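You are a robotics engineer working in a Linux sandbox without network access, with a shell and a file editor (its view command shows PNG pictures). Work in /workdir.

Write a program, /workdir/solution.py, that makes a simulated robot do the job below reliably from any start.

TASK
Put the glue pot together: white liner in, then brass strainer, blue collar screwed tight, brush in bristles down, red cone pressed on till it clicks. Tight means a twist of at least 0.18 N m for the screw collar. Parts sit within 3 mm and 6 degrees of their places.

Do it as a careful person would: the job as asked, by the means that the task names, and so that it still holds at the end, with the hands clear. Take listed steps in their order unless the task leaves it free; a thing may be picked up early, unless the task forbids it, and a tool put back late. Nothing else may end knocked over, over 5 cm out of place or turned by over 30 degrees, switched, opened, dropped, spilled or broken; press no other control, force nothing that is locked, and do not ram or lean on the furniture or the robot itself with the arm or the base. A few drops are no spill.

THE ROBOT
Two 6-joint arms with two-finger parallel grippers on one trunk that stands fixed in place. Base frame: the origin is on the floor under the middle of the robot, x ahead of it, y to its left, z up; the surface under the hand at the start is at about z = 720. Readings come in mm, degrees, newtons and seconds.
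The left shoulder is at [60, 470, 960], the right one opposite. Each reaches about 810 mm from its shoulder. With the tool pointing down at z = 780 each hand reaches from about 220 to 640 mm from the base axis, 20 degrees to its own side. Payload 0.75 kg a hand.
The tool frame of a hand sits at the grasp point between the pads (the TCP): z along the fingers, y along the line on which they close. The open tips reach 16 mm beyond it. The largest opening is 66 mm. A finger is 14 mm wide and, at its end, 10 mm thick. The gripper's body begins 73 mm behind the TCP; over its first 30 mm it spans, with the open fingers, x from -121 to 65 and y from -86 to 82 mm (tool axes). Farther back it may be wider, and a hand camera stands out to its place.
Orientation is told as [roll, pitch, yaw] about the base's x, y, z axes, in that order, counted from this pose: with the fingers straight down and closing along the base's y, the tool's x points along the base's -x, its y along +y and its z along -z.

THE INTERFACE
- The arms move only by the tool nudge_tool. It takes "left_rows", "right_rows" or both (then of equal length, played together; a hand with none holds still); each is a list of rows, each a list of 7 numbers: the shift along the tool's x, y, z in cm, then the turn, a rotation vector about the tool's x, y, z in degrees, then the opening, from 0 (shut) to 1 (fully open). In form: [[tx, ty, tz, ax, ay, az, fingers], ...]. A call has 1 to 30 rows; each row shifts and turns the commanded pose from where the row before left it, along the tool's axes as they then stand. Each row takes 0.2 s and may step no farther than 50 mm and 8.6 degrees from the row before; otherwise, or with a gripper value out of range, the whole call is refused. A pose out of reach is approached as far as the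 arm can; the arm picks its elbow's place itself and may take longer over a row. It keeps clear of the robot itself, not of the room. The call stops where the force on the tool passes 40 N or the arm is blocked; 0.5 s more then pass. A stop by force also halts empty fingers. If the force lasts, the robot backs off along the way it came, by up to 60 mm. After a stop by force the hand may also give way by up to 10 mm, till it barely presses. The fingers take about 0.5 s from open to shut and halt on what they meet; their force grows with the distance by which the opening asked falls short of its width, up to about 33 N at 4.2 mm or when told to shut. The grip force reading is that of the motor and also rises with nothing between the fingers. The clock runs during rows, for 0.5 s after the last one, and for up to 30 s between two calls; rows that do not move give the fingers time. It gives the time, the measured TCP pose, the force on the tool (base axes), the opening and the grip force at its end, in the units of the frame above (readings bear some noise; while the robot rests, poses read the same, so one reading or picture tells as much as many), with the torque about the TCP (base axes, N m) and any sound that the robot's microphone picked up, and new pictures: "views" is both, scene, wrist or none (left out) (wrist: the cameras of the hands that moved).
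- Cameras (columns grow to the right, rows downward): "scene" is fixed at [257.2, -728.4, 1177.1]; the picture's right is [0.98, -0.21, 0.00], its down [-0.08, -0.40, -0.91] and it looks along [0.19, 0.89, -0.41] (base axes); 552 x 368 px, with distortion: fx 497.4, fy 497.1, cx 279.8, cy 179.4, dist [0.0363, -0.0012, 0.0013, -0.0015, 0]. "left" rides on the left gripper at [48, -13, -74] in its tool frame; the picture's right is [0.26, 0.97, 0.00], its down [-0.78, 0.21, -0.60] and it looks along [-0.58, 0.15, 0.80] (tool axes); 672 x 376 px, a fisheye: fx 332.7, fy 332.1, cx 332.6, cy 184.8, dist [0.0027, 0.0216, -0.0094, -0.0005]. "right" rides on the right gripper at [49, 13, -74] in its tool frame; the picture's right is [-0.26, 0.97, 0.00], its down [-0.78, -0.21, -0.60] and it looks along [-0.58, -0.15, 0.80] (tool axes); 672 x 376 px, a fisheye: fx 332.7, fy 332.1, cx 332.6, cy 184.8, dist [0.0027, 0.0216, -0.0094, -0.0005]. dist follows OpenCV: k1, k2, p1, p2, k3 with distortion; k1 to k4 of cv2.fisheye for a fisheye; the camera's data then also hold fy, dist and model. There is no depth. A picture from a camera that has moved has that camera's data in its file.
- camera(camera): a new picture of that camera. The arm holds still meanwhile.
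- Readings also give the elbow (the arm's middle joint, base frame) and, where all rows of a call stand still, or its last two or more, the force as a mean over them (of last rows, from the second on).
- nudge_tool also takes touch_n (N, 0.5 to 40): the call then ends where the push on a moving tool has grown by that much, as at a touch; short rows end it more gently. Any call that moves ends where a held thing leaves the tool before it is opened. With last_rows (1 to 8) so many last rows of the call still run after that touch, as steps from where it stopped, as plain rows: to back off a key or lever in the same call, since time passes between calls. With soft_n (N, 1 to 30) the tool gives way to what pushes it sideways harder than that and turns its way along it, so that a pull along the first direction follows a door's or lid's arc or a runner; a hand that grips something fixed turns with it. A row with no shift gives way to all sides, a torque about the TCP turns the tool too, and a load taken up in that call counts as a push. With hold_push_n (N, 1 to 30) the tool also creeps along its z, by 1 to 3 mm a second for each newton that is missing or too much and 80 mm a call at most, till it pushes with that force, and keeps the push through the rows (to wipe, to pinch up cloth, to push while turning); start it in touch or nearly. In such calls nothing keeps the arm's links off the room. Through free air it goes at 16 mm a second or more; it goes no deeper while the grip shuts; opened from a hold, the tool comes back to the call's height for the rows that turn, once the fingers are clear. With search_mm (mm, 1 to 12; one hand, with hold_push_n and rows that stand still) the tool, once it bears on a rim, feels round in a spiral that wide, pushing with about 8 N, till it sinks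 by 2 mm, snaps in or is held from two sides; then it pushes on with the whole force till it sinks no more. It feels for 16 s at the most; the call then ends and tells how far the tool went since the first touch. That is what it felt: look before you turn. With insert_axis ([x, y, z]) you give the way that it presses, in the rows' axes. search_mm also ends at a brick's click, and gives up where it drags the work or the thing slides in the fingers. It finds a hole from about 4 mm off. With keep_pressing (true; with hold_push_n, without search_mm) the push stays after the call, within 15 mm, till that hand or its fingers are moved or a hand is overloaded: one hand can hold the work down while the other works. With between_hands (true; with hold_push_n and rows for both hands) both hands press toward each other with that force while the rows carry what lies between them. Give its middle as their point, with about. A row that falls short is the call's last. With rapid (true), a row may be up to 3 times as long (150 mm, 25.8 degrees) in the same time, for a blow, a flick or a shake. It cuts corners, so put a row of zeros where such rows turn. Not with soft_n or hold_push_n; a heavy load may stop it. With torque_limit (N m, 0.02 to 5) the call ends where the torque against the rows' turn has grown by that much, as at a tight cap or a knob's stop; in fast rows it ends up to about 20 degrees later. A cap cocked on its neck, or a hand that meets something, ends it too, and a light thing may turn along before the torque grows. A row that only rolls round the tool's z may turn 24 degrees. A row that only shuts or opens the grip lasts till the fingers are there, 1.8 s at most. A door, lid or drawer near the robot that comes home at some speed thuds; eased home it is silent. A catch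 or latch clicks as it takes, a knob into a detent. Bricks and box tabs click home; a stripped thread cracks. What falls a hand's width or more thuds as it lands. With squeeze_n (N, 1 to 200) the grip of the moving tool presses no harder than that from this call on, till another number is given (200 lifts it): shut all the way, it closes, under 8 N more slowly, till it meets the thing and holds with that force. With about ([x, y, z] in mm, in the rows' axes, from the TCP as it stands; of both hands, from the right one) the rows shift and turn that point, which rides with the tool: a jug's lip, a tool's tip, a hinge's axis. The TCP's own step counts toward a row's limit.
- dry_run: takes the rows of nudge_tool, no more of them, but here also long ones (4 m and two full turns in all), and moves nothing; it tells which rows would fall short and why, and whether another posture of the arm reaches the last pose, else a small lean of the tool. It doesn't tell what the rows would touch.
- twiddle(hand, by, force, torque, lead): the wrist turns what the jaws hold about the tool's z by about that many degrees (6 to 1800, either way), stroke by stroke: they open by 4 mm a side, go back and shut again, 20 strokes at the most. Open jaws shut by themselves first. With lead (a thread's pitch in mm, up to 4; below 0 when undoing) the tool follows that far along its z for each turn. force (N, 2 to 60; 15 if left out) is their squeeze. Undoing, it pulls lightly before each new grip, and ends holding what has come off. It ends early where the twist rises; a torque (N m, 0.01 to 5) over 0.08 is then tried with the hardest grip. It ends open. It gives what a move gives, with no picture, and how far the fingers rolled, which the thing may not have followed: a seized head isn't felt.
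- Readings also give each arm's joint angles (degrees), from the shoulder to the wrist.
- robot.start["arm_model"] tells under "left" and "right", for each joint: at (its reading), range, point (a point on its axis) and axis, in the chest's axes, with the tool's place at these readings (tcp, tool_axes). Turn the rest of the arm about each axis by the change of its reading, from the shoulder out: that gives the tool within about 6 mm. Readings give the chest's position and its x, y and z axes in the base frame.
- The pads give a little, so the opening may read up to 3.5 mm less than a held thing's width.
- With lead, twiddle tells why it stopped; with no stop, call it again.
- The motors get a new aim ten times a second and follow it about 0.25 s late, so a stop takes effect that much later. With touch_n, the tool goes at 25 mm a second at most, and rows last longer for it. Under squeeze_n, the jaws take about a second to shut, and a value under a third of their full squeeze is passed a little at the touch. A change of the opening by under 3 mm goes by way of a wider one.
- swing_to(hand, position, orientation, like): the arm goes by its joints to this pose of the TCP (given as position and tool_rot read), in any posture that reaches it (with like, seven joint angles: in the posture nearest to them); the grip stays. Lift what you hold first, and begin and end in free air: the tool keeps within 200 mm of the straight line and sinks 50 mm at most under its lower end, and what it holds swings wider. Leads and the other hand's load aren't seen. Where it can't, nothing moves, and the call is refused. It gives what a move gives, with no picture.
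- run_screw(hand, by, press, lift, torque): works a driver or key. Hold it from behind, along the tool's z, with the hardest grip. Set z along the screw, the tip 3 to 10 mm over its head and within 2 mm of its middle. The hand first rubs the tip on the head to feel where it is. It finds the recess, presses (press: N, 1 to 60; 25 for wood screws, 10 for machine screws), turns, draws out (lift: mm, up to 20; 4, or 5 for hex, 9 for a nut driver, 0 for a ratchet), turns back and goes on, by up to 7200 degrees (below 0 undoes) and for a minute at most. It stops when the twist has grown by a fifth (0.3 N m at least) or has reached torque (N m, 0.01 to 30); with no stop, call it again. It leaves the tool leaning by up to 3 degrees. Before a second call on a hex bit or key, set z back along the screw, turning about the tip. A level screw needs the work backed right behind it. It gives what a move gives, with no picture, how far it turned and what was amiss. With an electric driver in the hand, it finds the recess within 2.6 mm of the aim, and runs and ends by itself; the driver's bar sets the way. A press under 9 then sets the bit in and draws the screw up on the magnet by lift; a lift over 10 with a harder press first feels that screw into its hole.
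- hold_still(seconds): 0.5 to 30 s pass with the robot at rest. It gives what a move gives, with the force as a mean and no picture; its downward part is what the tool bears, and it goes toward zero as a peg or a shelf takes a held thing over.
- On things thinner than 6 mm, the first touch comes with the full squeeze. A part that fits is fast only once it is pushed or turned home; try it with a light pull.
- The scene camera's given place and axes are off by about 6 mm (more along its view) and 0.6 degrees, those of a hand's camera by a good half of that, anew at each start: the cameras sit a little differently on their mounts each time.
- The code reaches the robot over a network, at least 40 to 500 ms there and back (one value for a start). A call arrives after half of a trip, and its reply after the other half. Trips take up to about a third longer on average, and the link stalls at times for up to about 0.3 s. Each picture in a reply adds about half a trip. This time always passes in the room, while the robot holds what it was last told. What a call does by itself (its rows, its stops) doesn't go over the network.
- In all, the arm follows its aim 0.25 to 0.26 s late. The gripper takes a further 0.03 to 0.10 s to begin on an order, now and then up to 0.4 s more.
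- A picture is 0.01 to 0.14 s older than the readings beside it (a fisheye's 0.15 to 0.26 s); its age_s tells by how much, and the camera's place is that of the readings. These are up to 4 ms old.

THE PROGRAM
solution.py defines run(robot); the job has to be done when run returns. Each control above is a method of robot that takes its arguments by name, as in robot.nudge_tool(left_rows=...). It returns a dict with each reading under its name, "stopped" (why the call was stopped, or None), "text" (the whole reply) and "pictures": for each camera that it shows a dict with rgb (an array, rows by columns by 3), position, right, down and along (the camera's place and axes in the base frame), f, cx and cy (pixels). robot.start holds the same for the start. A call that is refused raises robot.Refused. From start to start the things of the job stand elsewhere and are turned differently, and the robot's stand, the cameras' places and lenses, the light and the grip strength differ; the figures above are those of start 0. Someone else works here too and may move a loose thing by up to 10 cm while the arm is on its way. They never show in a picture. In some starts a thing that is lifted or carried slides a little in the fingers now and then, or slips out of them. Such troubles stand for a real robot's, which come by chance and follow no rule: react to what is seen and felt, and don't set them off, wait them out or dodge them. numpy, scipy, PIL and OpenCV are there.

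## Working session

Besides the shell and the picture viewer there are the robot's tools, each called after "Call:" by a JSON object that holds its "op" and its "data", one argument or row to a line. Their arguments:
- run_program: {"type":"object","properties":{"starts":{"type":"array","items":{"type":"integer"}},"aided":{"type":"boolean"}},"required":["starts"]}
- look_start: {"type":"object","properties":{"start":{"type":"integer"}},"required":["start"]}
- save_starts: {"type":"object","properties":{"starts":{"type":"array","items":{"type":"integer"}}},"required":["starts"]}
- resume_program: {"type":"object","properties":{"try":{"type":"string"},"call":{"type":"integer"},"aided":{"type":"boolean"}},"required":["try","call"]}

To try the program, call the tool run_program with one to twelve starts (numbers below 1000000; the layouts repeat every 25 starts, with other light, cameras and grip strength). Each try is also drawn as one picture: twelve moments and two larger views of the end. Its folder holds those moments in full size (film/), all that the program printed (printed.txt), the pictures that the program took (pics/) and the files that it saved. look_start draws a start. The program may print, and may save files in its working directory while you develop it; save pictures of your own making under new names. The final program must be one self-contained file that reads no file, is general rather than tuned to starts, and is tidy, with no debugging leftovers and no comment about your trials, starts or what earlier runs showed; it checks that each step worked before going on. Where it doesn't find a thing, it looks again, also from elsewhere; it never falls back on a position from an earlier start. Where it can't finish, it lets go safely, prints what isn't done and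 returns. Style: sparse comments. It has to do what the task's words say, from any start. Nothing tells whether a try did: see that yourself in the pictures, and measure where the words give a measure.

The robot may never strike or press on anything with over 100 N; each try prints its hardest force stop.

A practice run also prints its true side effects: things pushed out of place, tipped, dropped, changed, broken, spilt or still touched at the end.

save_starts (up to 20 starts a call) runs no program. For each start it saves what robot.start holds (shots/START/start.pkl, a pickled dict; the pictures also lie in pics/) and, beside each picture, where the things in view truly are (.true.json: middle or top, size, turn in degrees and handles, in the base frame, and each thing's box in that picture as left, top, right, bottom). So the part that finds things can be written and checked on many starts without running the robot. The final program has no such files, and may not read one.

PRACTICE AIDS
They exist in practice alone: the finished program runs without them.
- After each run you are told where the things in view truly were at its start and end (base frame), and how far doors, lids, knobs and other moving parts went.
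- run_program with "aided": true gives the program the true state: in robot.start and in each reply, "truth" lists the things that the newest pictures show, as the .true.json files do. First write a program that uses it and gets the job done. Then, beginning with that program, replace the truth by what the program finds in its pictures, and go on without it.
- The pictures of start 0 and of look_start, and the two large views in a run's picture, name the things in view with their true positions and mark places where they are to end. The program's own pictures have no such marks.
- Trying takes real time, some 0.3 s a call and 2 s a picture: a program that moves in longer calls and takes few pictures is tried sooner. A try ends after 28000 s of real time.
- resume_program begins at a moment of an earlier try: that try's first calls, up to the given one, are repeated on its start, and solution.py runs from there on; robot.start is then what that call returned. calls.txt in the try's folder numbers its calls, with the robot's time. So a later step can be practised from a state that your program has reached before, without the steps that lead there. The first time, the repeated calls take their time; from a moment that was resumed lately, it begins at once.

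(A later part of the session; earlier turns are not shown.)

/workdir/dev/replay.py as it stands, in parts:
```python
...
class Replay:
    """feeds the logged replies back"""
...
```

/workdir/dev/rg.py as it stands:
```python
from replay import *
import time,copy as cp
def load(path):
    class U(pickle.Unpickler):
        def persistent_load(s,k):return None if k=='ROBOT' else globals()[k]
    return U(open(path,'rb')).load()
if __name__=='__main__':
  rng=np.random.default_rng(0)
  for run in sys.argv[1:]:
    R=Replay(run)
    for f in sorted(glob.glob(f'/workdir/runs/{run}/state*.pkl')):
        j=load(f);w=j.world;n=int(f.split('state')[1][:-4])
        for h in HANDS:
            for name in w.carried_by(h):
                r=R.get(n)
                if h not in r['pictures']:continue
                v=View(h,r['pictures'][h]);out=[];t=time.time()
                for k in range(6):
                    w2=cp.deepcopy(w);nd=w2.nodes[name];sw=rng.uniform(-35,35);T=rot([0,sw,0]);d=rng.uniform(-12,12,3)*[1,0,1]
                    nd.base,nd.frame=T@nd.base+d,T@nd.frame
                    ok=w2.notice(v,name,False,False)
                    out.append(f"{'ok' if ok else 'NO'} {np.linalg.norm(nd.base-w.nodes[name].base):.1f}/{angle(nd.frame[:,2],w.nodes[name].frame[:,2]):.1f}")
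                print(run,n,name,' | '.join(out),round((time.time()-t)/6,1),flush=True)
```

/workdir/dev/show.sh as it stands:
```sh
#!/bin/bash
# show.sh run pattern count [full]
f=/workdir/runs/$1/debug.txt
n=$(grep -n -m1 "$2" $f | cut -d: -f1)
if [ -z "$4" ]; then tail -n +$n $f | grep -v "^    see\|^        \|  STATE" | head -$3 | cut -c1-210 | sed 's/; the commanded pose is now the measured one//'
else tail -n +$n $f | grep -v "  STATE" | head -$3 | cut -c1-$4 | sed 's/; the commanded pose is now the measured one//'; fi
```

Call:
{"op": "run_program", "data": {
  "starts": [2,5,13,22],
  "aided": true
}}

```text
start 2: the program ran to its end; ended at 1145 s after 334 calls; force stops 0; side effects: none; picture: runs/025_start2/film.png
truly, at the start (base frame, mm): glue pot middle [405.0, 96.0, 759.0], turned -83.0 degrees; liner middle [423.0, 252.0, 755.0], turned -162.0 degrees; strainer middle [554.0, 238.0, 755.0], turned 107.0 degrees; pot brush middle [557.0, -102.0, 777.0], turned 17.0 degrees; screw collar middle [464.0, -112.0, 740.0], turned 29.0 degrees; cone cap middle [456.0, -12.0, 748.0], turned 99.0 degrees; brush holder middle [542.0, 90.0, 749.0], turned -90.0 degrees; gluer switch middle [632.0, 355.0, 831.0], turned to -45.0 degrees (shut -45.0, open 45.0); belt switch middle [632.0, 412.0, 831.0], turned to -45.0 degrees (shut -45.0, open 45.0); belt speed dial middle [632.0, 469.0, 831.0], turned to -45.0 degrees (shut -45.0, open 45.0)
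truly, at the end (base frame, mm): glue pot middle [402.0, 88.0, 759.0], turned -90.0 degrees; screw collar middle [402.0, 88.0, 810.0], turned 5.0 degrees; cone cap middle [402.0, 88.0, 849.0], turned 71.0 degrees; belt switch middle [632.0, 412.0, 831.0], turned to -45.0 degrees (shut -45.0, open 45.0); gluer switch middle [632.0, 355.0, 831.0], turned to -45.0 degrees (shut -45.0, open 45.0); belt speed dial middle [632.0, 469.0, 831.0], turned to -45.0 degrees (shut -45.0, open 45.0); heater switch middle [632.0, 526.0, 831.0], turned to -45.0 degrees (shut -45.0, open 45.0); temperature dial middle [632.0, 583.0, 831.0], turned to 0.0 degrees (shut -45.0, open 45.0); brush holder middle [542.0, 90.0, 749.0], turned -90.0 degrees
truly, parts that move: gluer switch turns from -45 (shut) to 45 (open) degrees: -45 at the start, -45 to -45 on the way, -45 at the end; belt switch turns from -45 (shut) to 45 (open) degrees: -45 at the start, -45 to -45 on the way, -45 at the end; belt speed dial turns from -45 (shut) to 45 (open) degrees: -45 at the start, -45 to -45 on the way, -45 at the end; heater switch turns from -45 (shut) to 45 (open) degrees: -45 at the start, -45 to -45 on the way, -45 at the end; temperature dial turns from -45 (shut) to 45 (open) degrees: 0 at the start, 0 to 0 on the way, 0 at the end
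With the liner: the liner has moved.
DROP liner at [379.6 217.5 849.2]
With the liner: dropped on purpose.
DROP strainer at [554.  237.7 747.2]
With the strainer: dropped on purpose.
With the strainer: out of reach.
With the strainer: the strainer does not go in.
With the strainer: the strainer does not go in.
DROP collar at [ 466.1 -109.4  863.3]
With the collar: dropped on purpose.
DROP brush at [542.  -64.8 865.5]
With the brush: dropped on purpose.
DROP cone at [457.1 -12.7 800.5]
With the cone: dropped on purpose.
The glue pot is put together.
real 1325 cpu 192 calls 334

start 5: the program ran to its end; ended at 1232 s after 284 calls; force stops 0; side effects: none; picture: runs/025_start5/film.png
truly, at the start (base frame, mm): glue pot middle [508.0, 117.0, 759.0], turned 162.0 degrees; liner middle [341.0, 175.0, 755.0], turned -153.0 degrees; strainer middle [356.0, -169.0, 755.0], turned 49.0 degrees; pot brush middle [429.0, -87.0, 777.0], turned -6.0 degrees; screw collar middle [341.0, 34.0, 740.0], turned 172.0 degrees; cone cap middle [317.0, -47.0, 748.0], turned 164.0 degrees; gluer switch middle [582.0, 255.0, 831.0], turned to -45.0 degrees (shut -45.0, open 45.0); brush holder middle [492.0, -10.0, 749.0], turned -90.0 degrees; belt switch middle [582.0, 312.0, 831.0], turned to -45.0 degrees (shut -45.0, open 45.0); belt speed dial middle [582.0, 369.0, 831.0], turned to -45.0 degrees (shut -45.0, open 45.0); heater switch middle [582.0, 426.0, 831.0], turned to -45.0 degrees (shut -45.0, open 45.0); temperature dial middle [582.0, 483.0, 831.0], turned to 0.0 degrees (shut -45.0, open 45.0)
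truly, at the end (base frame, mm): glue pot middle [508.0, 115.0, 759.0], turned 162.0 degrees; liner middle [507.0, 115.0, 773.0], turned -165.0 degrees; strainer middle [506.0, 115.0, 781.0], turned 77.0 degrees; pot brush middle [429.0, -87.0, 777.0], turned -6.0 degrees; screw collar middle [318.0, 167.0, 740.0], turned -34.0 degrees; cone cap middle [317.0, -47.0, 748.0], turned 164.0 degrees; heater switch middle [582.0, 426.0, 831.0], turned to -45.0 degrees (shut -45.0, open 45.0); belt speed dial middle [582.0, 369.0, 831.0], turned to -45.0 degrees (shut -45.0, open 45.0); temperature dial middle [582.0, 483.0, 831.0], turned to 0.0 degrees (shut -45.0, open 45.0); belt switch middle [582.0, 312.0, 831.0], turned to -45.0 degrees (shut -45.0, open 45.0); gluer switch middle [582.0, 255.0, 831.0], turned to -45.0 degrees (shut -45.0, open 45.0)
truly, parts that move: gluer switch turns from -45 (shut) to 45 (open) degrees: -45 at the start, -45 to -45 on the way, -45 at the end; belt switch turns from -45 (shut) to 45 (open) degrees: -45 at the start, -45 to -45 on the way, -45 at the end; belt speed dial turns from -45 (shut) to 45 (open) degrees: -45 at the start, -45 to -45 on the way, -45 at the end; heater switch turns from -45 (shut) to 45 (open) degrees: -45 at the start, -45 to -45 on the way, -45 at the end; temperature dial turns from -45 (shut) to 45 (open) degrees: 0 at the start, 0 to 0 on the way, 0 at the end
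DROP liner at [420.6 133.9 853.8]
With the liner: dropped on purpose.
DROP strainer at [ 362.5 -169.9  863.7]
With the strainer: dropped on purpose.
DROP collar at [352.7  35.7 867.7]
With the collar: dropped on purpose.
With the collar: out of reach.
With the collar: the collar does not go in.
With the collar: the collar does not go in.
With the collar: the collar does not go in.
With the collar: out of reach.
With the collar: out of reach.
With the collar: the collar does not go in.
With the collar: the collar does not show in the hand.
Giving up: the collar does not get into its place.
Not done: collar, brush, cone.
real 1853 cpu 312 calls 284

start 13: the program ran to its end; ended at 99 s after 28 calls; force stops 0; side effects: none; picture: runs/025_start13/film.png
truly, at the start (base frame, mm): glue pot middle [476.0, 47.0, 759.0], turned -94.0 degrees; liner middle [436.0, 242.0, 755.0], turned -155.0 degrees; strainer middle [584.0, 164.0, 755.0], turned -106.0 degrees; pot brush middle [472.0, 155.0, 777.0], turned 0.0 degrees; screw collar middle [431.0, -171.0, 740.0], turned -91.0 degrees; cone cap middle [586.0, -199.0, 748.0], turned -96.0 degrees; brush holder middle [592.0, 40.0, 749.0], turned -90.0 degrees; gluer switch middle [682.0, 305.0, 831.0], turned to -45.0 degrees (shut -45.0, open 45.0); belt switch middle [682.0, 362.0, 831.0], turned to -45.0 degrees (shut -45.0, open 45.0); belt speed dial middle [682.0, 419.0, 831.0], turned to -45.0 degrees (shut -45.0, open 45.0)
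truly, at the end (base frame, mm): glue pot middle [476.0, 47.0, 759.0], turned -94.0 degrees; liner middle [547.0, 130.0, 743.0], turned 7.0 degrees; strainer middle [584.0, 164.0, 755.0], turned -106.0 degrees; pot brush middle [428.0, 108.0, 734.0], turned -38.0 degrees; screw collar middle [431.0, -171.0, 740.0], turned -91.0 degrees; cone cap middle [586.0, -199.0, 748.0], turned -96.0 degrees; belt switch middle [682.0, 362.0, 831.0], turned to -45.0 degrees (shut -45.0, open 45.0); belt speed dial middle [682.0, 419.0, 831.0], turned to -45.0 degrees (shut -45.0, open 45.0); gluer switch middle [682.0, 305.0, 831.0], turned to -45.0 degrees (shut -45.0, open 45.0); heater switch middle [682.0, 476.0, 831.0], turned to -45.0 degrees (shut -45.0, open 45.0); temperature dial middle [682.0, 533.0, 831.0], turned to 0.0 degrees (shut -45.0, open 45.0)
truly, parts that move: gluer switch turns from -45 (shut) to 45 (open) degrees: -45 at the start, -45 to -45 on the way, -45 at the end; belt switch turns from -45 (shut) to 45 (open) degrees: -45 at the start, -45 to -45 on the way, -45 at the end; belt speed dial turns from -45 (shut) to 45 (open) degrees: -45 at the start, -45 to -45 on the way, -45 at the end; heater switch turns from -45 (shut) to 45 (open) degrees: -45 at the start, -45 to -45 on the way, -45 at the end; temperature dial turns from -45 (shut) to 45 (open) degrees: 0 at the start, 0 to 0 on the way, 0 at the end
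DROP liner at [470.3 160.  896.5]
With the liner: dropped on purpose.
With the liner: no hand can bring the liner to the pot.
With the liner: no hand can bring the liner to the pot.
With the liner: no hand can bring the liner to the pot.
With the liner: no hand can bring the liner to the pot.
With the liner: no hand can bring the liner to the pot.
With the liner: no hand can bring the liner to the pot.
With the liner: no hand can bring the liner to the pot.
With the liner: no hand can bring the liner to the pot.
Giving up: the liner does not get into its place.
Not done: liner, strainer, collar, brush, cone.
real 108 cpu 30 calls 28

start 22: the program ran to its end; ended at 92 s after 28 calls; force stops 0; side effects: none; picture: runs/025_start22/film.png
truly, at the start (base frame, mm): glue pot middle [383.0, 62.0, 759.0], turned -87.0 degrees; liner middle [341.0, 206.0, 755.0], turned -20.0 degrees; strainer middle [469.0, 296.0, 755.0], turned -73.0 degrees; pot brush middle [307.0, -46.0, 777.0], turned -176.0 degrees; screw collar middle [375.0, -101.0, 740.0], turned 179.0 degrees; cone cap middle [430.0, 178.0, 748.0], turned 120.0 degrees; gluer switch middle [582.0, 355.0, 831.0], turned to -45.0 degrees (shut -45.0, open 45.0); belt switch middle [582.0, 412.0, 831.0], turned to -45.0 degrees (shut -45.0, open 45.0); belt speed dial middle [582.0, 469.0, 831.0], turned to -45.0 degrees (shut -45.0, open 45.0); heater switch middle [582.0, 526.0, 831.0], turned to -45.0 degrees (shut -45.0, open 45.0); brush holder middle [492.0, 90.0, 749.0], turned -90.0 degrees; temperature dial middle [582.0, 583.0, 831.0], turned to 0.0 degrees (shut -45.0, open 45.0)
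truly, at the end (base frame, mm): glue pot middle [383.0, 62.0, 759.0], turned -87.0 degrees; liner middle [382.0, 192.0, 744.0], turned -135.0 degrees; strainer middle [469.0, 296.0, 755.0], turned -73.0 degrees; pot brush middle [307.0, -46.0, 777.0], turned -176.0 degrees; screw collar middle [375.0, -101.0, 740.0], turned 179.0 degrees; cone cap middle [430.0, 178.0, 748.0], turned 120.0 degrees; gluer switch middle [582.0, 355.0, 831.0], turned to -45.0 degrees (shut -45.0, open 45.0); belt switch middle [582.0, 412.0, 831.0], turned to -45.0 degrees (shut -45.0, open 45.0); belt speed dial middle [582.0, 469.0, 831.0], turned to -45.0 degrees (shut -45.0, open 45.0); heater switch middle [582.0, 526.0, 831.0], turned to -45.0 degrees (shut -45.0, open 45.0); temperature dial middle [582.0, 583.0, 831.0], turned to 0.0 degrees (shut -45.0, open 45.0); brush holder middle [492.0, 90.0, 749.0], turned -90.0 degrees
truly, parts that move: gluer switch turns from -45 (shut) to 45 (open) degrees: -45 at the start, -45 to -45 on the way, -45 at the end; belt switch turns from -45 (shut) to 45 (open) degrees: -45 at the start, -45 to -45 on the way, -45 at the end; belt speed dial turns from -45 (shut) to 45 (open) degrees: -45 at the start, -45 to -45 on the way, -45 at the end; heater switch turns from -45 (shut) to 45 (open) degrees: -45 at the start, -45 to -45 on the way, -45 at the end; temperature dial turns from -45 (shut) to 45 (open) degrees: 0 at the start, 0 to 0 on the way, 0 at the end
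DROP liner at [343.2 200.5 845.3]
With the liner: dropped on purpose.
With the liner: no hand can bring the liner to the pot.
With the liner: no hand can bring the liner to the pot.
With the liner: no hand can bring the liner to the pot.
With the liner: no hand can bring the liner to the pot.
With the liner: no hand can bring the liner to the pot.
With the liner: no hand can bring the liner to the pot.
With the liner: no hand can bring the liner to the pot.
With the liner: no hand can bring the liner to the pot.
Giving up: the liner does not get into its place.
Not done: liner, strainer, collar, brush, cone.
real 104 cpu 32 calls 28
```

```bash
cd /workdir && dev/show.sh 025_start22 "^DROP" 12 300; dev/show.sh 025_start13 "^DROP" 12 300; ls runs/025_start22 runs/025_start22/pics | tr '\n' ' '; cd dev; python - <<'E'
import cv2,glob,numpy as np
ims=[cv2.imread(sorted(glob.glob(f'/workdir/runs/025_start{s}/pics/*_left.png'))[-1]) for s in(22,13)]
cv2.imwrite('/tmp/o.png',np.hstack(ims))
E
```

```text
DROP liner at [343.2 200.5 845.3]
#24 t69.3 nudge l n2  p[342.5 202.3 915.5] F[ 0.5 -1.1 -4.6] Tz0.02 op54.0/0.0 ['heard: thud']
#25 t70.8 nudge l n2  p[343.1 202.3 916.1] F[ 1.8 -1.6 -3.5] Tz0.01 op0.0/22.0 
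With the liner: dropped on purpose.
#26 t76.8 nudge l n25  p[343.1 201.3 918.1] F[ 3.7 -2.8 -0.2] Tz0.01 op65.8/0.0 
STEP find liner
    see #27 l:pot(235,0.85,1.5) l:lin(153,0.80,2.0) l:str(160,0.89,2.1) l:con(67,0.97,2.4) l:hol(142,0.87,0.9) r:pot(203,0.76,1.4) r:lin(38,0.67,2.3) r:str(62,0.65,1.0) r:col(136,0.85,0.8) r:bru(74,0.87,2.6) r:con(28,1.00,2.4) r:hol(78,0.77,1.2) s:pot(231,0.83,1.5) s:lin(79,0.84,1.5) s:str(85,0.80,1
        pot*[387.5  60.2 720.6][0.1 0.1] T[-4.6  1.8 -0.1]t0y-87 | lin*[379.2 225.  742.4][ 10.7 -56.2] T[-3.8  1.6 -0.4]t87y-135
With the liner: no hand can bring the liner to the pot.
With the liner: no hand can bring the liner to the pot.
With the liner: no hand can bring the liner to the pot.
With the liner: no hand can bring the liner to the pot.
DROP liner at [470.3 160.  896.5]
#24 t78.0 nudge l n2  p[477.8 151.  965.9] F[-1.6  0.9  0.9] Tz-0.01 op55.5/0.0 
#25 t79.5 nudge l n2  p[477.8 150.9 965.8] F[-2.2  2.4  0. ] Tz0.0 op0.0/23.5 
With the liner: dropped on purpose.
#26 t85.7 nudge l n25  p[477.6 150.7 965.1] F[-3.9  2.5  0.2] Tz0.03 op66.1/0.0 
STEP find liner
    see #27 l:pot(273,0.88,1.0) l:lin(128,0.77,1.9) l:str(146,0.86,1.3) l:col(32,1.00,1.5) l:hol(133,0.91,1.0) r:pot(198,0.86,1.7) r:lin(68,0.70,2.0) r:str(63,0.74,1.2) r:col(146,0.88,1.0) r:con(32,1.00,1.1) r:hol(76,0.82,1.2) s:pot(196,0.92,2.0) s:lin(66,0.83,1.8) s:str(86,0.85,0.9) s:col(116,0.95,
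        pot*[472.4  48.6 720.1][-0.   0.1] T[ 3.6 -1.7  0.4]t0y-94 | lin*[538.6 167.6 741.6][  5.4 -57. ] T[ 5.1 -2.6 -0.4]t87y7
With the liner: no hand can bring the liner to the pot.
With the liner: no hand can bring the liner to the pot.
With the liner: no hand can bring the liner to the pot.
With the liner: no hand can bring the liner to the pot.
runs/025_start22: calls.txt debug.txt film film.png log.pkl pics printed.txt solution.py state22.pkl  runs/025_start22/pics: 000_left.json 000_left.png 000_right.json 000_right.png 000_scene.json 000_scene.png 003_left.json 003_left.png 005_left.json 005_left.png 009_left.json 009_left.png 012_right.json 012_right.png 014_right.json 014_right.png 018_right.json 018_right.png 021_left.json 021_left.png 025_left.json 025_left.png 027_left.json 027_left.png 031_left.json 031_left.png 038_left.json 038_left.png 038_right.json 038_right.png 038_scene.json 038_scene.png 
```

View /tmp/o.png

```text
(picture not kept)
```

```bash
cd /workdir && dev/show.sh 025_start5 "^DROP collar" 150 | grep -v "miss\|seating" | cut -c1-170
```

```text
DROP collar at [352.7  35.7 867.7]
#118 t373.1 nudge l n2  p[349.8  39.6 888.8] F[ 0.4 -1.6 -0.5] Tz0.02 op64.0/0.1 ['heard: thud']
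#119 t374.5 nudge l n2  p[349.9  39.8 888.7] F[ 0.3 -3.4 -0.3] Tz-0.03 op0.0/25.4 
With the collar: dropped on purpose.
#120 t380.5 nudge l n25  p[350.1  40.2 888.5] F[ 0.6 -0.6  0.4] Tz-0.04 op66.1/0.1 
STEP find collar
PLAN collar left tilt 150 cost 121 heading 50
STEP pick collar left
#122 t417.8 nudge l n29  p[370.9  71.1 791.8] F[ 0.9 -0.8  2.1] Tz-0.11 op66.1/0.1 
#124 t421.6 nudge l n10  p[350.6  43.6 772.3] F[1.3 0.  3.2] Tz-0.16 op66.1/0.1 
#126 t425.0 nudge l n8  p[350.9  42.2 738. ] F[-5.9  6.8  3.5] Tz-0.14 op66.1/0.1 
#128 t427.7 nudge l n2  p[350.9  40.2 738.6] F[-4.8  4.3  3.7] Tz-0.01 op58.0/33.7 
#129 t429.5 nudge l n6  p[347.4  44.4 759.3] F[ 6.2 -6.6 -5.3] Tz0.01 op58.0/33.2 
STEP put_down collar left
#131 t460.7 nudge l n30  p[390.4 130.5 825.9] F[ 5.3 -5.7 -5.3] Tz-0.02 op58.0/32.7 
#132 t464.5 nudge l n16  p[320.1 133.6 784.8] F[-1.8  2.9  5.5] Tz0.01 op58.0/33.0 
#134 t468.2 nudge l n9  p[314.4 136.  758.1] F[-2.4  1.7  5.7] Tz0.06 op58.0/33.5 
#135 t470.4 nudge l n8 hold_p=4 p[315.7 133.1 752.6] F[-3.7  1.6  6.2] Tz0.02 op58.0/32.7 
#136 t472.4 nudge l n2  p[316.4 133.2 752.7] F[0.5 0.2 1.1] Tz-0.05 op65.9/0.0 
#137 t475.1 nudge l n10  p[316.  135.7 810.4] F[ 3.3 -1.4 -8.3] Tz0.05 op65.9/0.0 
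PLAN collar left tilt 60 cost 51 heading -60
STEP pick collar left
#139 t484.2 nudge l n30  p[388.8  93.1 811.6] F[-7.3 10.4  0.7] Tz-0.05 op65.9/0.0 
#140 t487.8 nudge l n15  p[349.8  94.2 820.8] F[ 1.6 -2.6  2.3] Tz0.02 op65.9/0.2 
#143 t494.9 nudge l n14  p[332.4 126.6 804. ] F[ 1.3 -2.1  3.1] Tz-0.02 op65.9/0.1 
#145 t498.7 nudge l n10  p[333.4 124.9 757.2] F[-5.6  7.5  3.2] Tz0.03 op65.9/0.1 
#147 t501.5 nudge l n2  p[334.3 123.1 757.1] F[-7.1  9.2  2.6] Tz-0.07 op57.8/33.3 
#148 t503.3 nudge l n6  p[331.2 126.6 778.3] F[ 6.2 -8.5 -5.2] Tz-0.03 op57.8/33.3 
STEP insert collar left
#150 t511.6 nudge l n30  p[442.1  12.6 879.4] F[ 6.5 -6.9 -5.1] Tz-0.15 op57.8/33.1 
#151 t512.9 nudge l n14  p[459.1  29.2 883.7] F[ 7.9 -5.4 -5.4] Tz-0.11 op57.8/33.1 ["left hand out of reach, approached as far as the arm can: row 2 (row 2: the arm can'
With the collar: out of reach.
STEP insert collar left
#152 t517.6 nudge l n20  p[503.5 111.4 894.1] F[ 1.2 -1.2  3.7] Tz-0.15 op57.8/32.5 
#154 t522.7 nudge l n10  p[502.7 111.4 850.8] F[ 2.7 -1.1  4.9] Tz-0.08 op57.8/33.3 
#155 t525.3 nudge l n10  p[501.6 110.3 850.4] F[ 2.3 -0.6  5.4] Tz-0.08 op57.8/33.2 
#157 t531.6 nudge l n17 hold_p=5 p[501.6 110.  850.2] F[-0.4  1.6  7.7] Tz-0.05 op57.8/32.8 
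#158 t548.5 nudge l n17 hold_p=6 search=6 p[503.  110.6 849. ] F[ 2.1 -2.4  7.6] Tz-0.14 op57.3/32.1 ['the left tool went since the first touch: [1.3, 0.5, -1.5]']
#159 t565.2 nudge l n17 hold_p=7 search=6 p[494.6 111.  849.3] F[ 3.8 -1.3 10.7] Tz0.19 op57.5/31.5 ['the left tool went since the first touch: [-8.7, 0.6, 0.3]']
#160 t580.9 nudge l n17 hold_p=7 search=6 p[505.3 116.9 849.2] F[-7.3  7.6 12.2] Tz0.01 op57.5/31.2 ['the left tool went since the first touch: [10.5, 6.0, 0.0]']
#161 t597.7 nudge l n17 hold_p=7 search=6 p[515.8 124.8 849.2] F[-5.7  5.  10.5] Tz-0.08 op57.5/31.1 ['the left tool went since the first touch: [10.5, 8.2, 0.0]']
#163 t602.0 nudge l n7  p[502.2 113.2 848.7] F[ 5.  -4.2 -3.6] Tz0.12 op57.5/31.4 
With the collar: the collar does not go in.
#164 t603.5 nudge l n4  p[498.7 112.7 855.1] F[ 5.9 -4.8 -5.4] Tz0.05 op57.5/31.9 
STEP put_down collar left
#165 t633.0 nudge l n30  p[329.9 110.8 891.6] F[-6.3  9.8 -0.9] Tz0.01 op57.5/31.9 
#166 t636.4 nudge l n14  p[329.3 129.5 787.4] F[ 0.8 -2.   2.2] Tz0.01 op57.5/31.4 
#168 t640.1 nudge l n9  p[331.9 126.6 763.4] F[-1.6  3.   1.9] Tz-0.04 op57.5/31.8 
#169 t642.5 nudge l n9  p[330.4 131.4 760.1] F[-5.4  7.7  2.3] Tz-0.02 op57.5/31.9 
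#170 t644.7 nudge l n8 hold_p=4 p[330.3 131.2 756.7] F[-6.5  8.6  7.3] Tz-0.04 op57.5/31.0 
#171 t646.6 nudge l n2  p[330.5 131.2 756.2] F[ 3.3 -4.6 -1.2] Tz0.02 op65.8/0.0 
#172 t649.3 nudge l n10  p[330.9 129.9 815.8] F[-0.9  0.4 -4.5] Tz-0.03 op65.8/0.1 
PLAN collar left tilt 60 cost 51 heading -60
STEP pick collar left
#174 t654.7 nudge l n12  p[347.5  98.5 826. ] F[-8.9 12.5  1.1] Tz0.01 op65.8/0.0 
#177 t662.4 nudge l n14  p[328. 133. 801.] F[-1.6  2.   2.7] Tz0.03 op65.8/0.1 
#178 t664.8 nudge l n9  p[329.6 130.6 802.1] F[-3.3  4.6  2.7] Tz-0.03 op65.8/0.0 
#180 t668.7 nudge l n10  p[331.5 127.8 759.4] F[-4.8  5.9  3.9] Tz-0.01 op65.8/0.0 
#182 t671.5 nudge l n2  p[331.7 127.3 758.9] F[-2.2  3.6  5.8] Tz0.04 op57.6/32.7 
#183 t673.3 nudge l n6  p[330.5 129.6 781.1] F[ 6.3 -9.  -5.6] Tz0.01 op57.6/33.4 
STEP insert collar left
#185 t681.6 nudge l n30  p[434.6  12.8 879.2] F[ 7.4 -5.5 -4.9] Tz-0.17 op57.6/33.4 
#186 t685.0 nudge l n14  p[498.6 109.4 874.7] F[ 1.6 -2.   3.2] Tz-0.09 op57.6/33.5 
#188 t690.0 nudge l n9  p[501.2 111.1 852.5] F[ 2.  -0.5  5.5] Tz-0.06 op57.6/33.2 
#189 t692.6 nudge l n10  p[498.7 112.7 851.7] F[ 1.4 -0.8  4.8] Tz-0.02 op57.6/33.0 
#191 t698.2 nudge l n17 hold_p=5 p[498.9 112.7 851.6] F[-1.4  2.   8.3] Tz-0.11 op57.6/33.0 
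#192 t715.0 nudge l n17 hold_p=6 search=7 p[498.3 111.1 851.6] F[3.3 3.5 6.4] Tz-0.15 op57.6/32.3 ['the left tool went since the first touch: [-0.9, -1.3, -0.5]']
#193 t732.2 nudge l n17 hold_p=7 search=7 p[495.4 110.  852.2] F[-0.7  9.2 13.2] Tz0.2 op57.6/32.5 ['the left tool went since the first touch: [-3.1, -0.7, 0.2]']
#194 t749.0 nudge l n17 hold_p=7 search=7 p[497.  108.3 851.3] F[10.5  5.7  7.2] Tz-0.11 op57.6/32.0 ['the left tool went since the first touch: [1.2, -1.3, -0.7]']
#195 t759.4 nudge l n17 hold_p=7 search=7 p[481.6  91.5 851.2] F[ 6.7 -3.   7.6] Tz0.03 op57.6/32.9 ['the left tool went since the first touch: [-15.3, -16.8, -0.2]']
#197 t765.4 nudge l n11  p[490.8 108.1 850.8] F[ 3.6 -6.1 -3.1] Tz0.15 op57.6/32.7 
With the collar: the collar does not go in.
#198 t766.8 nudge l n4  p[489.5 111.9 854.5] F[ 3.  -4.  -5.9] Tz0.11 op57.6/32.2 
STEP insert collar left
#199 t769.3 nudge l n9  p[499.5 111.7 875.4] F[ 1.7 -0.6  2.7] Tz-0.12 op57.6/32.0 
#201 t774.6 nudge l n9  p[499.7 109.1 850.5] F[1.5 0.4 7.3] Tz-0.13 op57.6/32.2 
#202 t777.2 nudge l n10  p[499.5 112.5 850.4] F[0.9 0.3 5.5] Tz-0.06 op57.6/31.9 
#204 t783.8 nudge l n17 hold_p=5 p[499.1 112.  849.7] F[-0.9  2.3  8.1] Tz-0.04 op57.6/32.8 
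#205 t800.6 nudge l n17 hold_p=6 search=8 p[496.8 109.2 849.8] F[7.3 2.2 7. ] Tz-0.1 op57.6/32.1 ['the left tool went since the first touch: [-2.6, -2.4, 0.0]']
#206 t810.8 nudge l n17 hold_p=7 search=8 p[482.6  92.4 850.2] F[ 8.3 -5.2  7.7] Tz-0.11 op57.6/32.3 ['the left tool went since the first touch: [-14.0, -16.8, -0.1]']
#207 t827.6 nudge l n17 hold_p=7 search=8 p[493.5  98.  850.2] F[-3.1  9.  10.6] Tz-0.08 op57.6/32.6 ['the left tool went since the first touch: [10.9, 5.7, 0.3]']
#208 t842.8 nudge l n17 hold_p=7 search=8 p[503.8 106.7 849.9] F[-6.9  6.8 10.3] Tz0.1 op57.6/32.8 ['the left tool went since the first touch: [10.3, 8.9, -0.2]']
#210 t847.2 nudge l n5  p[498.7 109.2 849.6] F[ 5.9 -6.  -2.1] Tz0.01 op57.6/32.2 
With the collar: the collar does not go in.
STEP put_down collar left
#211 t878.2 nudge l n30  p[331.6  89.8 872.8] F[-6.5  8.9 -1.1] Tz0.05 op57.6/32.3 
#212 t882.2 nudge l n17  p[327.9 130.1 784.3] F[ 0.9 -2.   2.7] Tz-0.02 op57.6/32.4 
#214 t885.9 nudge l n9  p[332.5 129.3 763.5] F[-4.7  7.9  2.9] Tz0.01 op57.6/32.3 
#215 t888.1 nudge l n8 hold_p=4 p[332.9 128.9 759.4] F[-2.8  4.5  6.9] Tz0.0 op57.6/32.6 
#216 t890.2 nudge l n2  p[332.9 129.  759.1] F[ 3.7 -5.4 -0.9] Tz0.05 op66.4/0.0 
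#217 t892.9 nudge l n10  p[332.8 127.9 814.6] F[ 0.1  0.1 -4.4] Tz-0.03 op66.4/0.0 
PLAN collar left tilt 60 cost 51 heading -60
STEP pick collar left
#219 t898.3 nudge l n14  p[346.3  95.9 823.8] F[-0.6 -0.3  2.2] Tz0.05 op66.4/0.0 
#222 t906.1 nudge l n14  p[329.  128.  802.5] F[-1.   1.8  2.1] Tz0.01 op66.4/0.0 
#224 t909.9 nudge l n10  p[330.7 123.8 757.9] F[-4.8  6.9  3.2] Tz0.04 op66.4/0.1 
#226 t912.8 nudge l n2  p[330.8 123.4 757.8] F[-4.9  7.   2.5] Tz0.0 op58.1/32.5 
#227 t914.6 nudge l n6  p[328.8 126.1 779.6] F[ 6.5 -9.1 -4.8] Tz0.0 op58.1/33.5 
STEP insert collar left
```

```bash
cd /workdir && dev/show.sh 025_start5 "^#147 " 44 330 | sed -E 's/ [lrs]:(bru|hol|con)\([^)]*\)//g' | cut -c1-330
```

```text
#147 t501.5 nudge l n2  p[334.3 123.1 757.1] F[-7.1  9.2  2.6] Tz-0.07 op57.8/33.3 
#148 t503.3 nudge l n6  p[331.2 126.6 778.3] F[ 6.2 -8.5 -5.2] Tz-0.03 op57.8/33.3 
    see #149 l:col(317,0.76,1.3)
        pot?[514.  115.8 720.5][-0.  -0.1] T[-5.9  1.2 -0. ]t0y163 | str?[513.2 115.7 746.4][-0.1 -0.2] at[-0.8 -0.1 25.8] T[-6.1  0.4 -0.1]t0y28 | col*[320.  145.5 771.7][ 28.5 -49.7] in[20.   0.1 16.4][-50.1   0.2 -27.8] T[-9.8  9.7 -0.3]t89y30
STEP insert collar left
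#150 t511.6 nudge l n30  p[442.1  12.6 879.4] F[ 6.5 -6.9 -5.1] Tz-0.15 op57.8/33.1 
#151 t512.9 nudge l n14  p[459.1  29.2 883.7] F[ 7.9 -5.4 -5.4] Tz-0.11 op57.8/33.1 ["left hand out of reach, approached as far as the arm can: row 2 (row 2: the arm can't take that pose from this posture; short by 7.0 mm and 2.0 degrees)"]
With the collar: out of reach.
STEP insert collar left
#152 t517.6 nudge l n20  p[503.5 111.4 894.1] F[ 1.2 -1.2  3.7] Tz-0.15 op57.8/32.5 
    see #153 l:col(316,0.67,0.5) r:col(71,0.61,2.3) r:pot(124,0.89,1.1) r:lin(31,0.95,1.1) r:str(58,0.80,1.7)
        pot*[513.9 116.  720.6][-0.  -0.1] T[-5.8  1.1 -0.1]t0y163 | str*[513.1 115.8 746.4][-0.1 -0.1] at[-0.7 -0.1 25.8] T[-6.   0.3 -0.1]t0y28 | col*[516.2 115.1 868.6][-1.2  1.6] in[20.   0.2 16.8][-50.2   0.2 -27.6] pot[  2.4  -0.9 148. ] T[-4.8  0.3 -9.4]t178y32
#154 t522.7 nudge l n10  p[502.7 111.4 850.8] F[ 2.7 -1.1  4.9] Tz-0.08 op57.8/33.3 
    miss [1.4 2.4 0.2]
#155 t525.3 nudge l n10  p[501.6 110.3 850.4] F[ 2.3 -0.6  5.4] Tz-0.08 op57.8/33.2 
    miss [1.3 2.1 0.5]
    see #156 l:col(316,0.67,0.4) l:lin(26,0.94,1.3) l:str(151,0.82,1.3) r:col(71,0.63,1.1) r:pot(124,0.87,1.1) r:lin(31,0.94,1.1) r:str(40,0.58,1.7)
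        pot*[513.8 116.  720.6][-0.  -0.1] T[-5.8  1.1 -0.1]t0y163 | str*[513.1 115.7 746.4][-0.1 -0.1] at[-0.7 -0.2 25.8] T[-6.   0.3 -0.1]t0y28 | col*[514.5 114.5 825.5][-0.6  0.1] in[20.   0.2 16.8][-50.2   0.2 -27.7] pot[  0.7  -1.5 104.9] T[-5.3  0.5 -9.3]t179y32
    miss [1.6 2.3 0.6]
    seating collar [35.4  1.4  0.6]
#157 t531.6 nudge l n17 hold_p=5 p[501.6 110.  850.2] F[-0.4  1.6  7.7] Tz-0.05 op57.8/32.8 
    seating collar [35.3  1.6  1. ]
#158 t548.5 nudge l n17 hold_p=6 search=6 p[503.  110.6 849. ] F[ 2.1 -2.4  7.6] Tz-0.14 op57.3/32.1 ['the left tool went since the first touch: [1.3, 0.5, -1.5]']
    seating collar [34.1  2.1  1. ]
#159 t565.2 nudge l n17 hold_p=7 search=6 p[494.6 111.  849.3] F[ 3.8 -1.3 10.7] Tz0.19 op57.5/31.5 ['the left tool went since the first touch: [-8.7, 0.6, 0.3]']
    seating collar [34.2  6.8  2. ]
#160 t580.9 nudge l n17 hold_p=7 search=6 p[505.3 116.9 849.2] F[-7.3  7.6 12.2] Tz0.01 op57.5/31.2 ['the left tool went since the first touch: [10.5, 6.0, 0.0]']
    seating collar [34.1  7.1  1.4]
#161 t597.7 nudge l n17 hold_p=7 search=6 p[515.8 124.8 849.2] F[-5.7  5.  10.5] Tz-0.08 op57.5/31.1 ['the left tool went since the first touch: [10.5, 8.2, 0.0]']
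    see #162 l:col(311,0.63,9.2) l:str(175,0.64,4.8) r:col(69,0.66,2.0) r:pot(123,0.88,1.4) r:lin(28,0.93,2.2) r:str(53,0.69,2.9)
        pot*[513.8 116.  720.6][-0.  -0.1] T[-5.8  1.  -0.1]t0y162 | str*[513.1 115.8 746.5][-0.1 -0.1] at[-0.7 -0.2 25.8] T[-4.1  1.3 -0.2]t1y31 | col*[527.1 130.2 825.7][ 1.3 -1.2] in[19.1  0.5 14.6][-51.3  -0.5 -25.5] pot[ 13.3  14.2 105.1] T[-5.6  0.2 -9.5]t179y38
    seating collar [35.6 19.6  1.7]
#163 t602.0 nudge l n7  p[502.2 113.2 848.7] F[ 5.  -4.2 -3.6] Tz0.12 op57.5/31.4 
With the collar: the collar does not go in.
#164 t603.5 nudge l n4  p[498.7 112.7 855.1] F[ 5.9 -4.8 -5.4] Tz0.05 op57.5/31.9 
STEP put_down collar left
#165 t633.0 nudge l n30  p[329.9 110.8 891.6] F[-6.3  9.8 -0.9] Tz0.01 op57.5/31.9 
#166 t636.4 nudge l n14  p[329.3 129.5 787.4] F[ 0.8 -2.   2.2] Tz0.01 op57.5/31.4 
    see #167 l:col(311,0.78,0.2)
        pot?[513.8 116.  720.6][-0.  -0.1] T[-5.8  1.  -0.1]t0y162 | str?[513.1 115.8 746.5][-0.1 -0.1] at[-0.7 -0.2 25.8] T[-4.1  0.3 -0.2]t0y31 | col*[319.4 146.2 780.1][ 28.4 -49.8] in[18.9  0.5 14.6][-51.2  -0.6 -25.7] T[-10.2  10.   -0.4]t91y29
#168 t640.1 nudge l n9  p[331.9 126.6 763.4] F[-1.6  3.   1.9] Tz-0.04 op57.5/31.8 
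    miss [4.3 2.4 0.4]
#169 t642.5 nudge l n9  p[330.4 131.4 760.1] F[-5.4  7.7  2.3] Tz-0.02 op57.5/31.9 
    miss [1.2 0.8 0.2]
```

```bash
cd /workdir/dev && python - <<'E'
from dr import *
R=Replay('025_start5');ims=[]
for n in(156,162):
    r=R.get(n);ims.append(np.hstack([r['pictures'][c]['rgb'][:,:,::-1] for c in('left','right')]))
cv2.imwrite('/tmp/o.png',np.vstack(ims))
E
```

```text
(no output)
```

View /tmp/o.png

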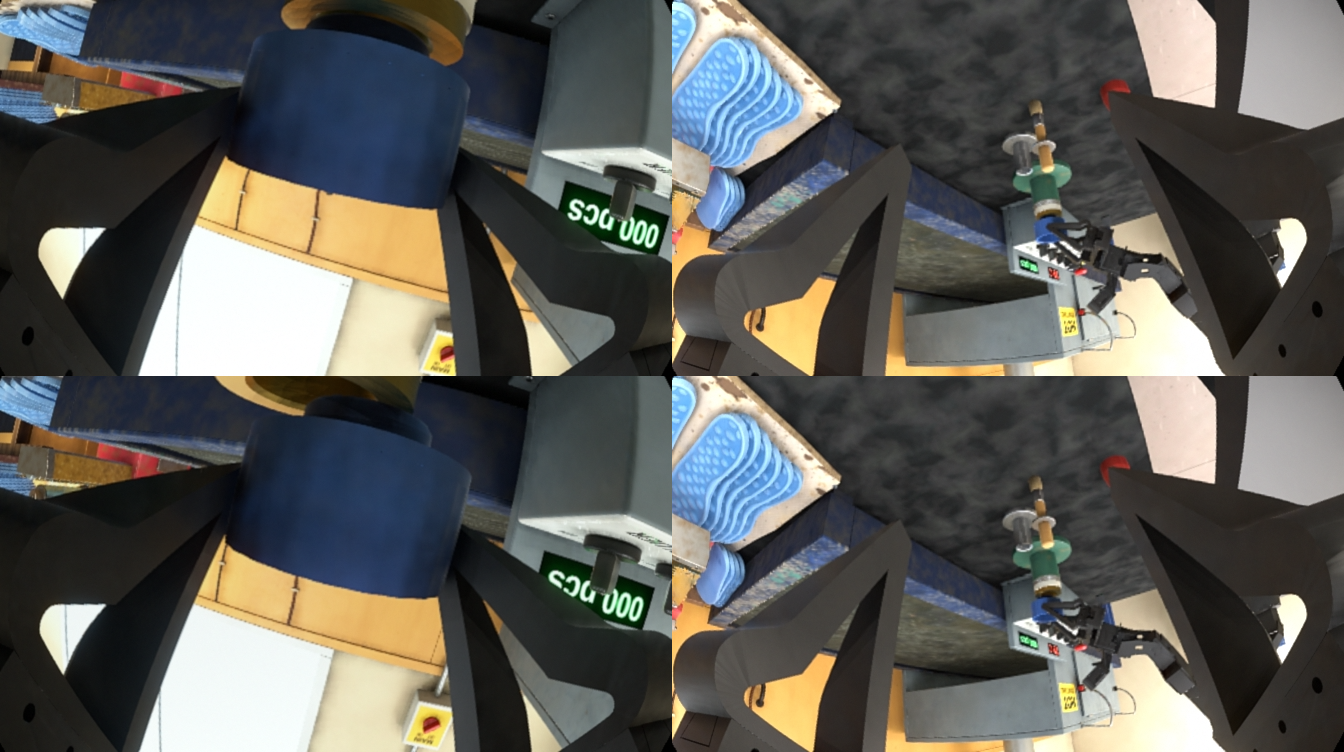

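```bash
cd /workdir && dev/show.sh 025_start5 "^#120 " 48 400 | sed -E 's/ [lrs]:(bru|hol|con|pot|lin|str)\([^)]*\)//g; s/pot.\[.*\| col/col/' | grep -v "^#\|miss" | cut -c1-200; cd dev; python - <<'E'
from dr import *
R=Replay('025_start5');ims=[]
for n in(121,123):
    r=R.get(n);ims.append(r['pictures']['left']['rgb'][:,:,::-1])
ims=[np.hstack(ims)];ims.append(np.hstack([R.get(n)['pictures']['left']['rgb'][:,:,::-1] for n in(127,138)]))
cv2.imwrite('/tmp/o.png',np.vstack(ims))
E
```

```text
STEP find collar
    see #121 l:col(106,0.99,8.6) r:col(40,0.91,2.4) s:col(70,0.86,2.1)
        col*[352.3  36.1 750.1][ 0.5 -0.7] T[-5.5  1.2  9.7]t0y177
PLAN collar left tilt 150 cost 121 heading 50
STEP pick collar left
    see #123 l:col(172,0.90,2.4)
        col*[352.6  35.9 750.3][ 0.1 -1.1] T[-5.7  1.5  9.5]t0y177
    see #125 l:col(161,1.00,1.9)
        col*[352.7  36.  750.4][-0.1 -1.1] T[-5.6  1.4  9.4]t0y177
    see #127 l:col(219,1.00,2.1)
        col*[352.7  36.  750.4][-0.2 -0.8] T[-5.6  1.2  9.4]t0y177
    see #130 l:col(220,1.00,3.0)
        col*[350.4  37.  771.9][-0.2 -0.2] in[10.1  0.4 -7.2][-28.9   0.3  49.5] T[-5.4  1.   9.9]t0y177
STEP put_down collar left
    see #133 l:col(219,0.95,0.6)
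        col*[324.9 143.9 781.6][ 29.2 -49.3] in[10.   0.4 -7. ][-29.    0.4  49.4] T[-10.    9.1   0.1]t91y30
    see #138 l:col(130,0.94,0.3)
        col*[321.6 143.6 750.3][ 28.2 -49.9] T[-10.3   8.6  -0.4]t90y29
PLAN collar left tilt 60 cost 51 heading -60
STEP pick collar left
    see #141
        col?[321.6 143.6 750.3][ 28.2 -49.8] T[-10.4   8.7  -0.3]t90y29
    see #142 s:col(80,0.58,1.5)
        col*[321.7 143.4 750.2][ 28.3 -49.8] T[-10.5   8.8  -0.2]t90y29
    see #144 l:col(224,0.77,2.2)
        col*[321.9 143.  750.1][ 28.2 -49.9] T[-10.6   9.2  -0.1]t90y29
```

View /tmp/o.png

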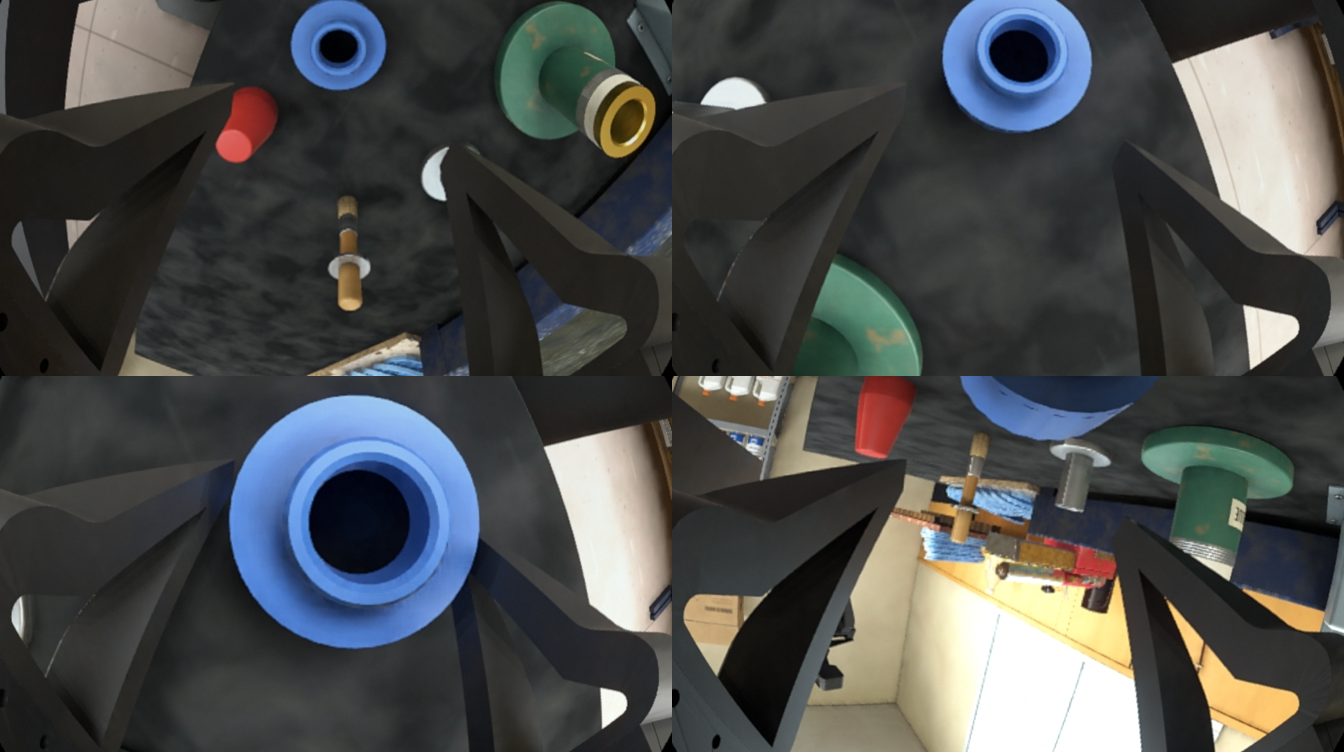

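```bash
cd /workdir && for s in 2 5; do grep -n "^DROP\|^PLAN\|^With\|^STEP [^s]" runs/025_start$s/debug.txt | cut -d: -f2- | sed 's/STEP //; s/heading.*//' | head -62 | tr '\n' ';' | cut -c1-2100; echo; grep -A2 "STEP find" runs/025_start$s/debug.txt | grep -v "STEP\|^--" | sed -E 's/ [lrs]:(hol|pot)\([^)]*\)//g; s/^ *pot.[^|]*\|//' | grep -o "see #[0-9]*\|[a-z]*\*[^|]*$" | tr '\n' ' '; echo; done
```

```text
PLAN liner left tilt 0 cost 0 ;pick liner left;With the liner: the liner has moved.;PLAN liner left tilt 0 cost 0 ;pick liner left;insert liner left;DROP liner at [379.6 217.5 849.2];With the liner: dropped on purpose.;find liner;PLAN liner left tilt -60 cost 124 ;pick liner left;insert liner left;PLAN strainer left tilt 0 cost 6 ;pick strainer left;insert strainer left;DROP strainer at [554.  237.7 747.2];With the strainer: dropped on purpose.;find strainer;PLAN strainer left tilt -30 cost 59 ;pick strainer left;insert strainer left;With the strainer: out of reach.;insert strainer left;With the strainer: the strainer does not go in.;insert strainer left;With the strainer: the strainer does not go in.;insert strainer left;PLAN collar right tilt 25 cost 38 ;pick collar right;insert collar right;DROP collar at [ 466.1 -109.4  863.3];With the collar: dropped on purpose.;find collar;PLAN collar right tilt 150 cost 109 ;pick collar right;put_down collar right;PLAN collar right tilt 50 cost 59 ;pick collar right;insert collar right;PLAN brush right tilt 30 cost 38 ;pick brush right;insert brush right;DROP brush at [542.  -64.8 865.5];With the brush: dropped on purpose.;find brush;PLAN brush right tilt 30 cost 38 ;pick brush right;insert brush right;PLAN cone right tilt 25 cost 45 ;pick cone right;insert cone right;DROP cone at [457.1 -12.7 800.5];With the cone: dropped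 on purpose.;find cone;PLAN cone right tilt 25 cost 44 ;pick cone right;put_down cone right;PLAN cone left tilt 5 cost 23 ;pick cone left;insert cone left;push_home cone;

see #29 lin*[377.8 219.1 741.5][ 51.3 -25.4] T[-2.4  0.5  1.3]t87y-118 see #68 str*[538.8 242.2 738.3][-44.8  35.1] T[-2.7  0.6 -0.1]t84y57 see #137 col*[ 404.4 -190.5  758.6][-0.1 -0. ] T[-1.4  0.6  1.2]t180y-105 see #244 bru*[538.3 -67.1 717.4][0.1 0. ] T[-2.4 -1.   2.9]t0y21 see #283 con*[456.5 -13.  717.5][0.1 0.1] T[-2.5 -1.1  2.5]t0y99 
PLAN liner left tilt 0 cost 12 ;pick liner left;insert liner left;DROP liner at [420.6 133.9 853.8];With the liner: dropped on purpose.;find liner;PLAN liner left tilt 0 cost 12 ;pick liner left;insert liner left;PLAN strainer left tilt 40 cost 67 ;pick strainer left;insert strainer left;DROP strainer at [ 362.5 -169.9  863.7];With the strainer: dropped on purpose.;find strainer;PLAN strainer right tilt 100 cost 138 ;pick strainer right;put_down strainer right;PLAN strainer right tilt 60 cost 78 ;pick strainer right;insert strainer right;PLAN collar left tilt 0 cost 11 ;pick collar left;insert collar left;DROP collar at [352.7  35.7 867.7];With the collar: dropped on purpose.;find collar;PLAN collar left tilt 150 cost 121 ;pick collar left;put_down collar left;PLAN collar left tilt 60 cost 51 ;pick collar left;insert collar left;With the collar: out of reach.;insert collar left;With the collar: the collar does not go in.;put_down collar left;PLAN collar left tilt 60 cost 51 ;pick collar left;insert collar left;With the collar: the collar does not go in.;insert collar left;With the collar: the collar does not go in.;put_down collar left;PLAN collar left tilt 60 cost 51 ;pick collar left;insert collar left;With the collar: out of reach.;insert collar left;With the collar: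 out of reach.;insert collar left;With the collar: the collar does not go in.;put_down collar left;PLAN collar left tilt 60 cost 51 ;pick collar left;insert collar left;With the collar: the collar does not show in the hand.;put_down collar left;

see #27 lin*[421.2 134.6 719.7][-0. -0.] T[-5.1  0.4  0.1]t0y-126 see #63 str*[ 367.9 -159.8  737.1][29.3 48.5] T[-4.6  2.5 -0.3]t84y-2 see #121 col*[352.3  36.1 750.1][ 0.5 -0.7] T[-5.5  1.2  9.7]t0y177 
```

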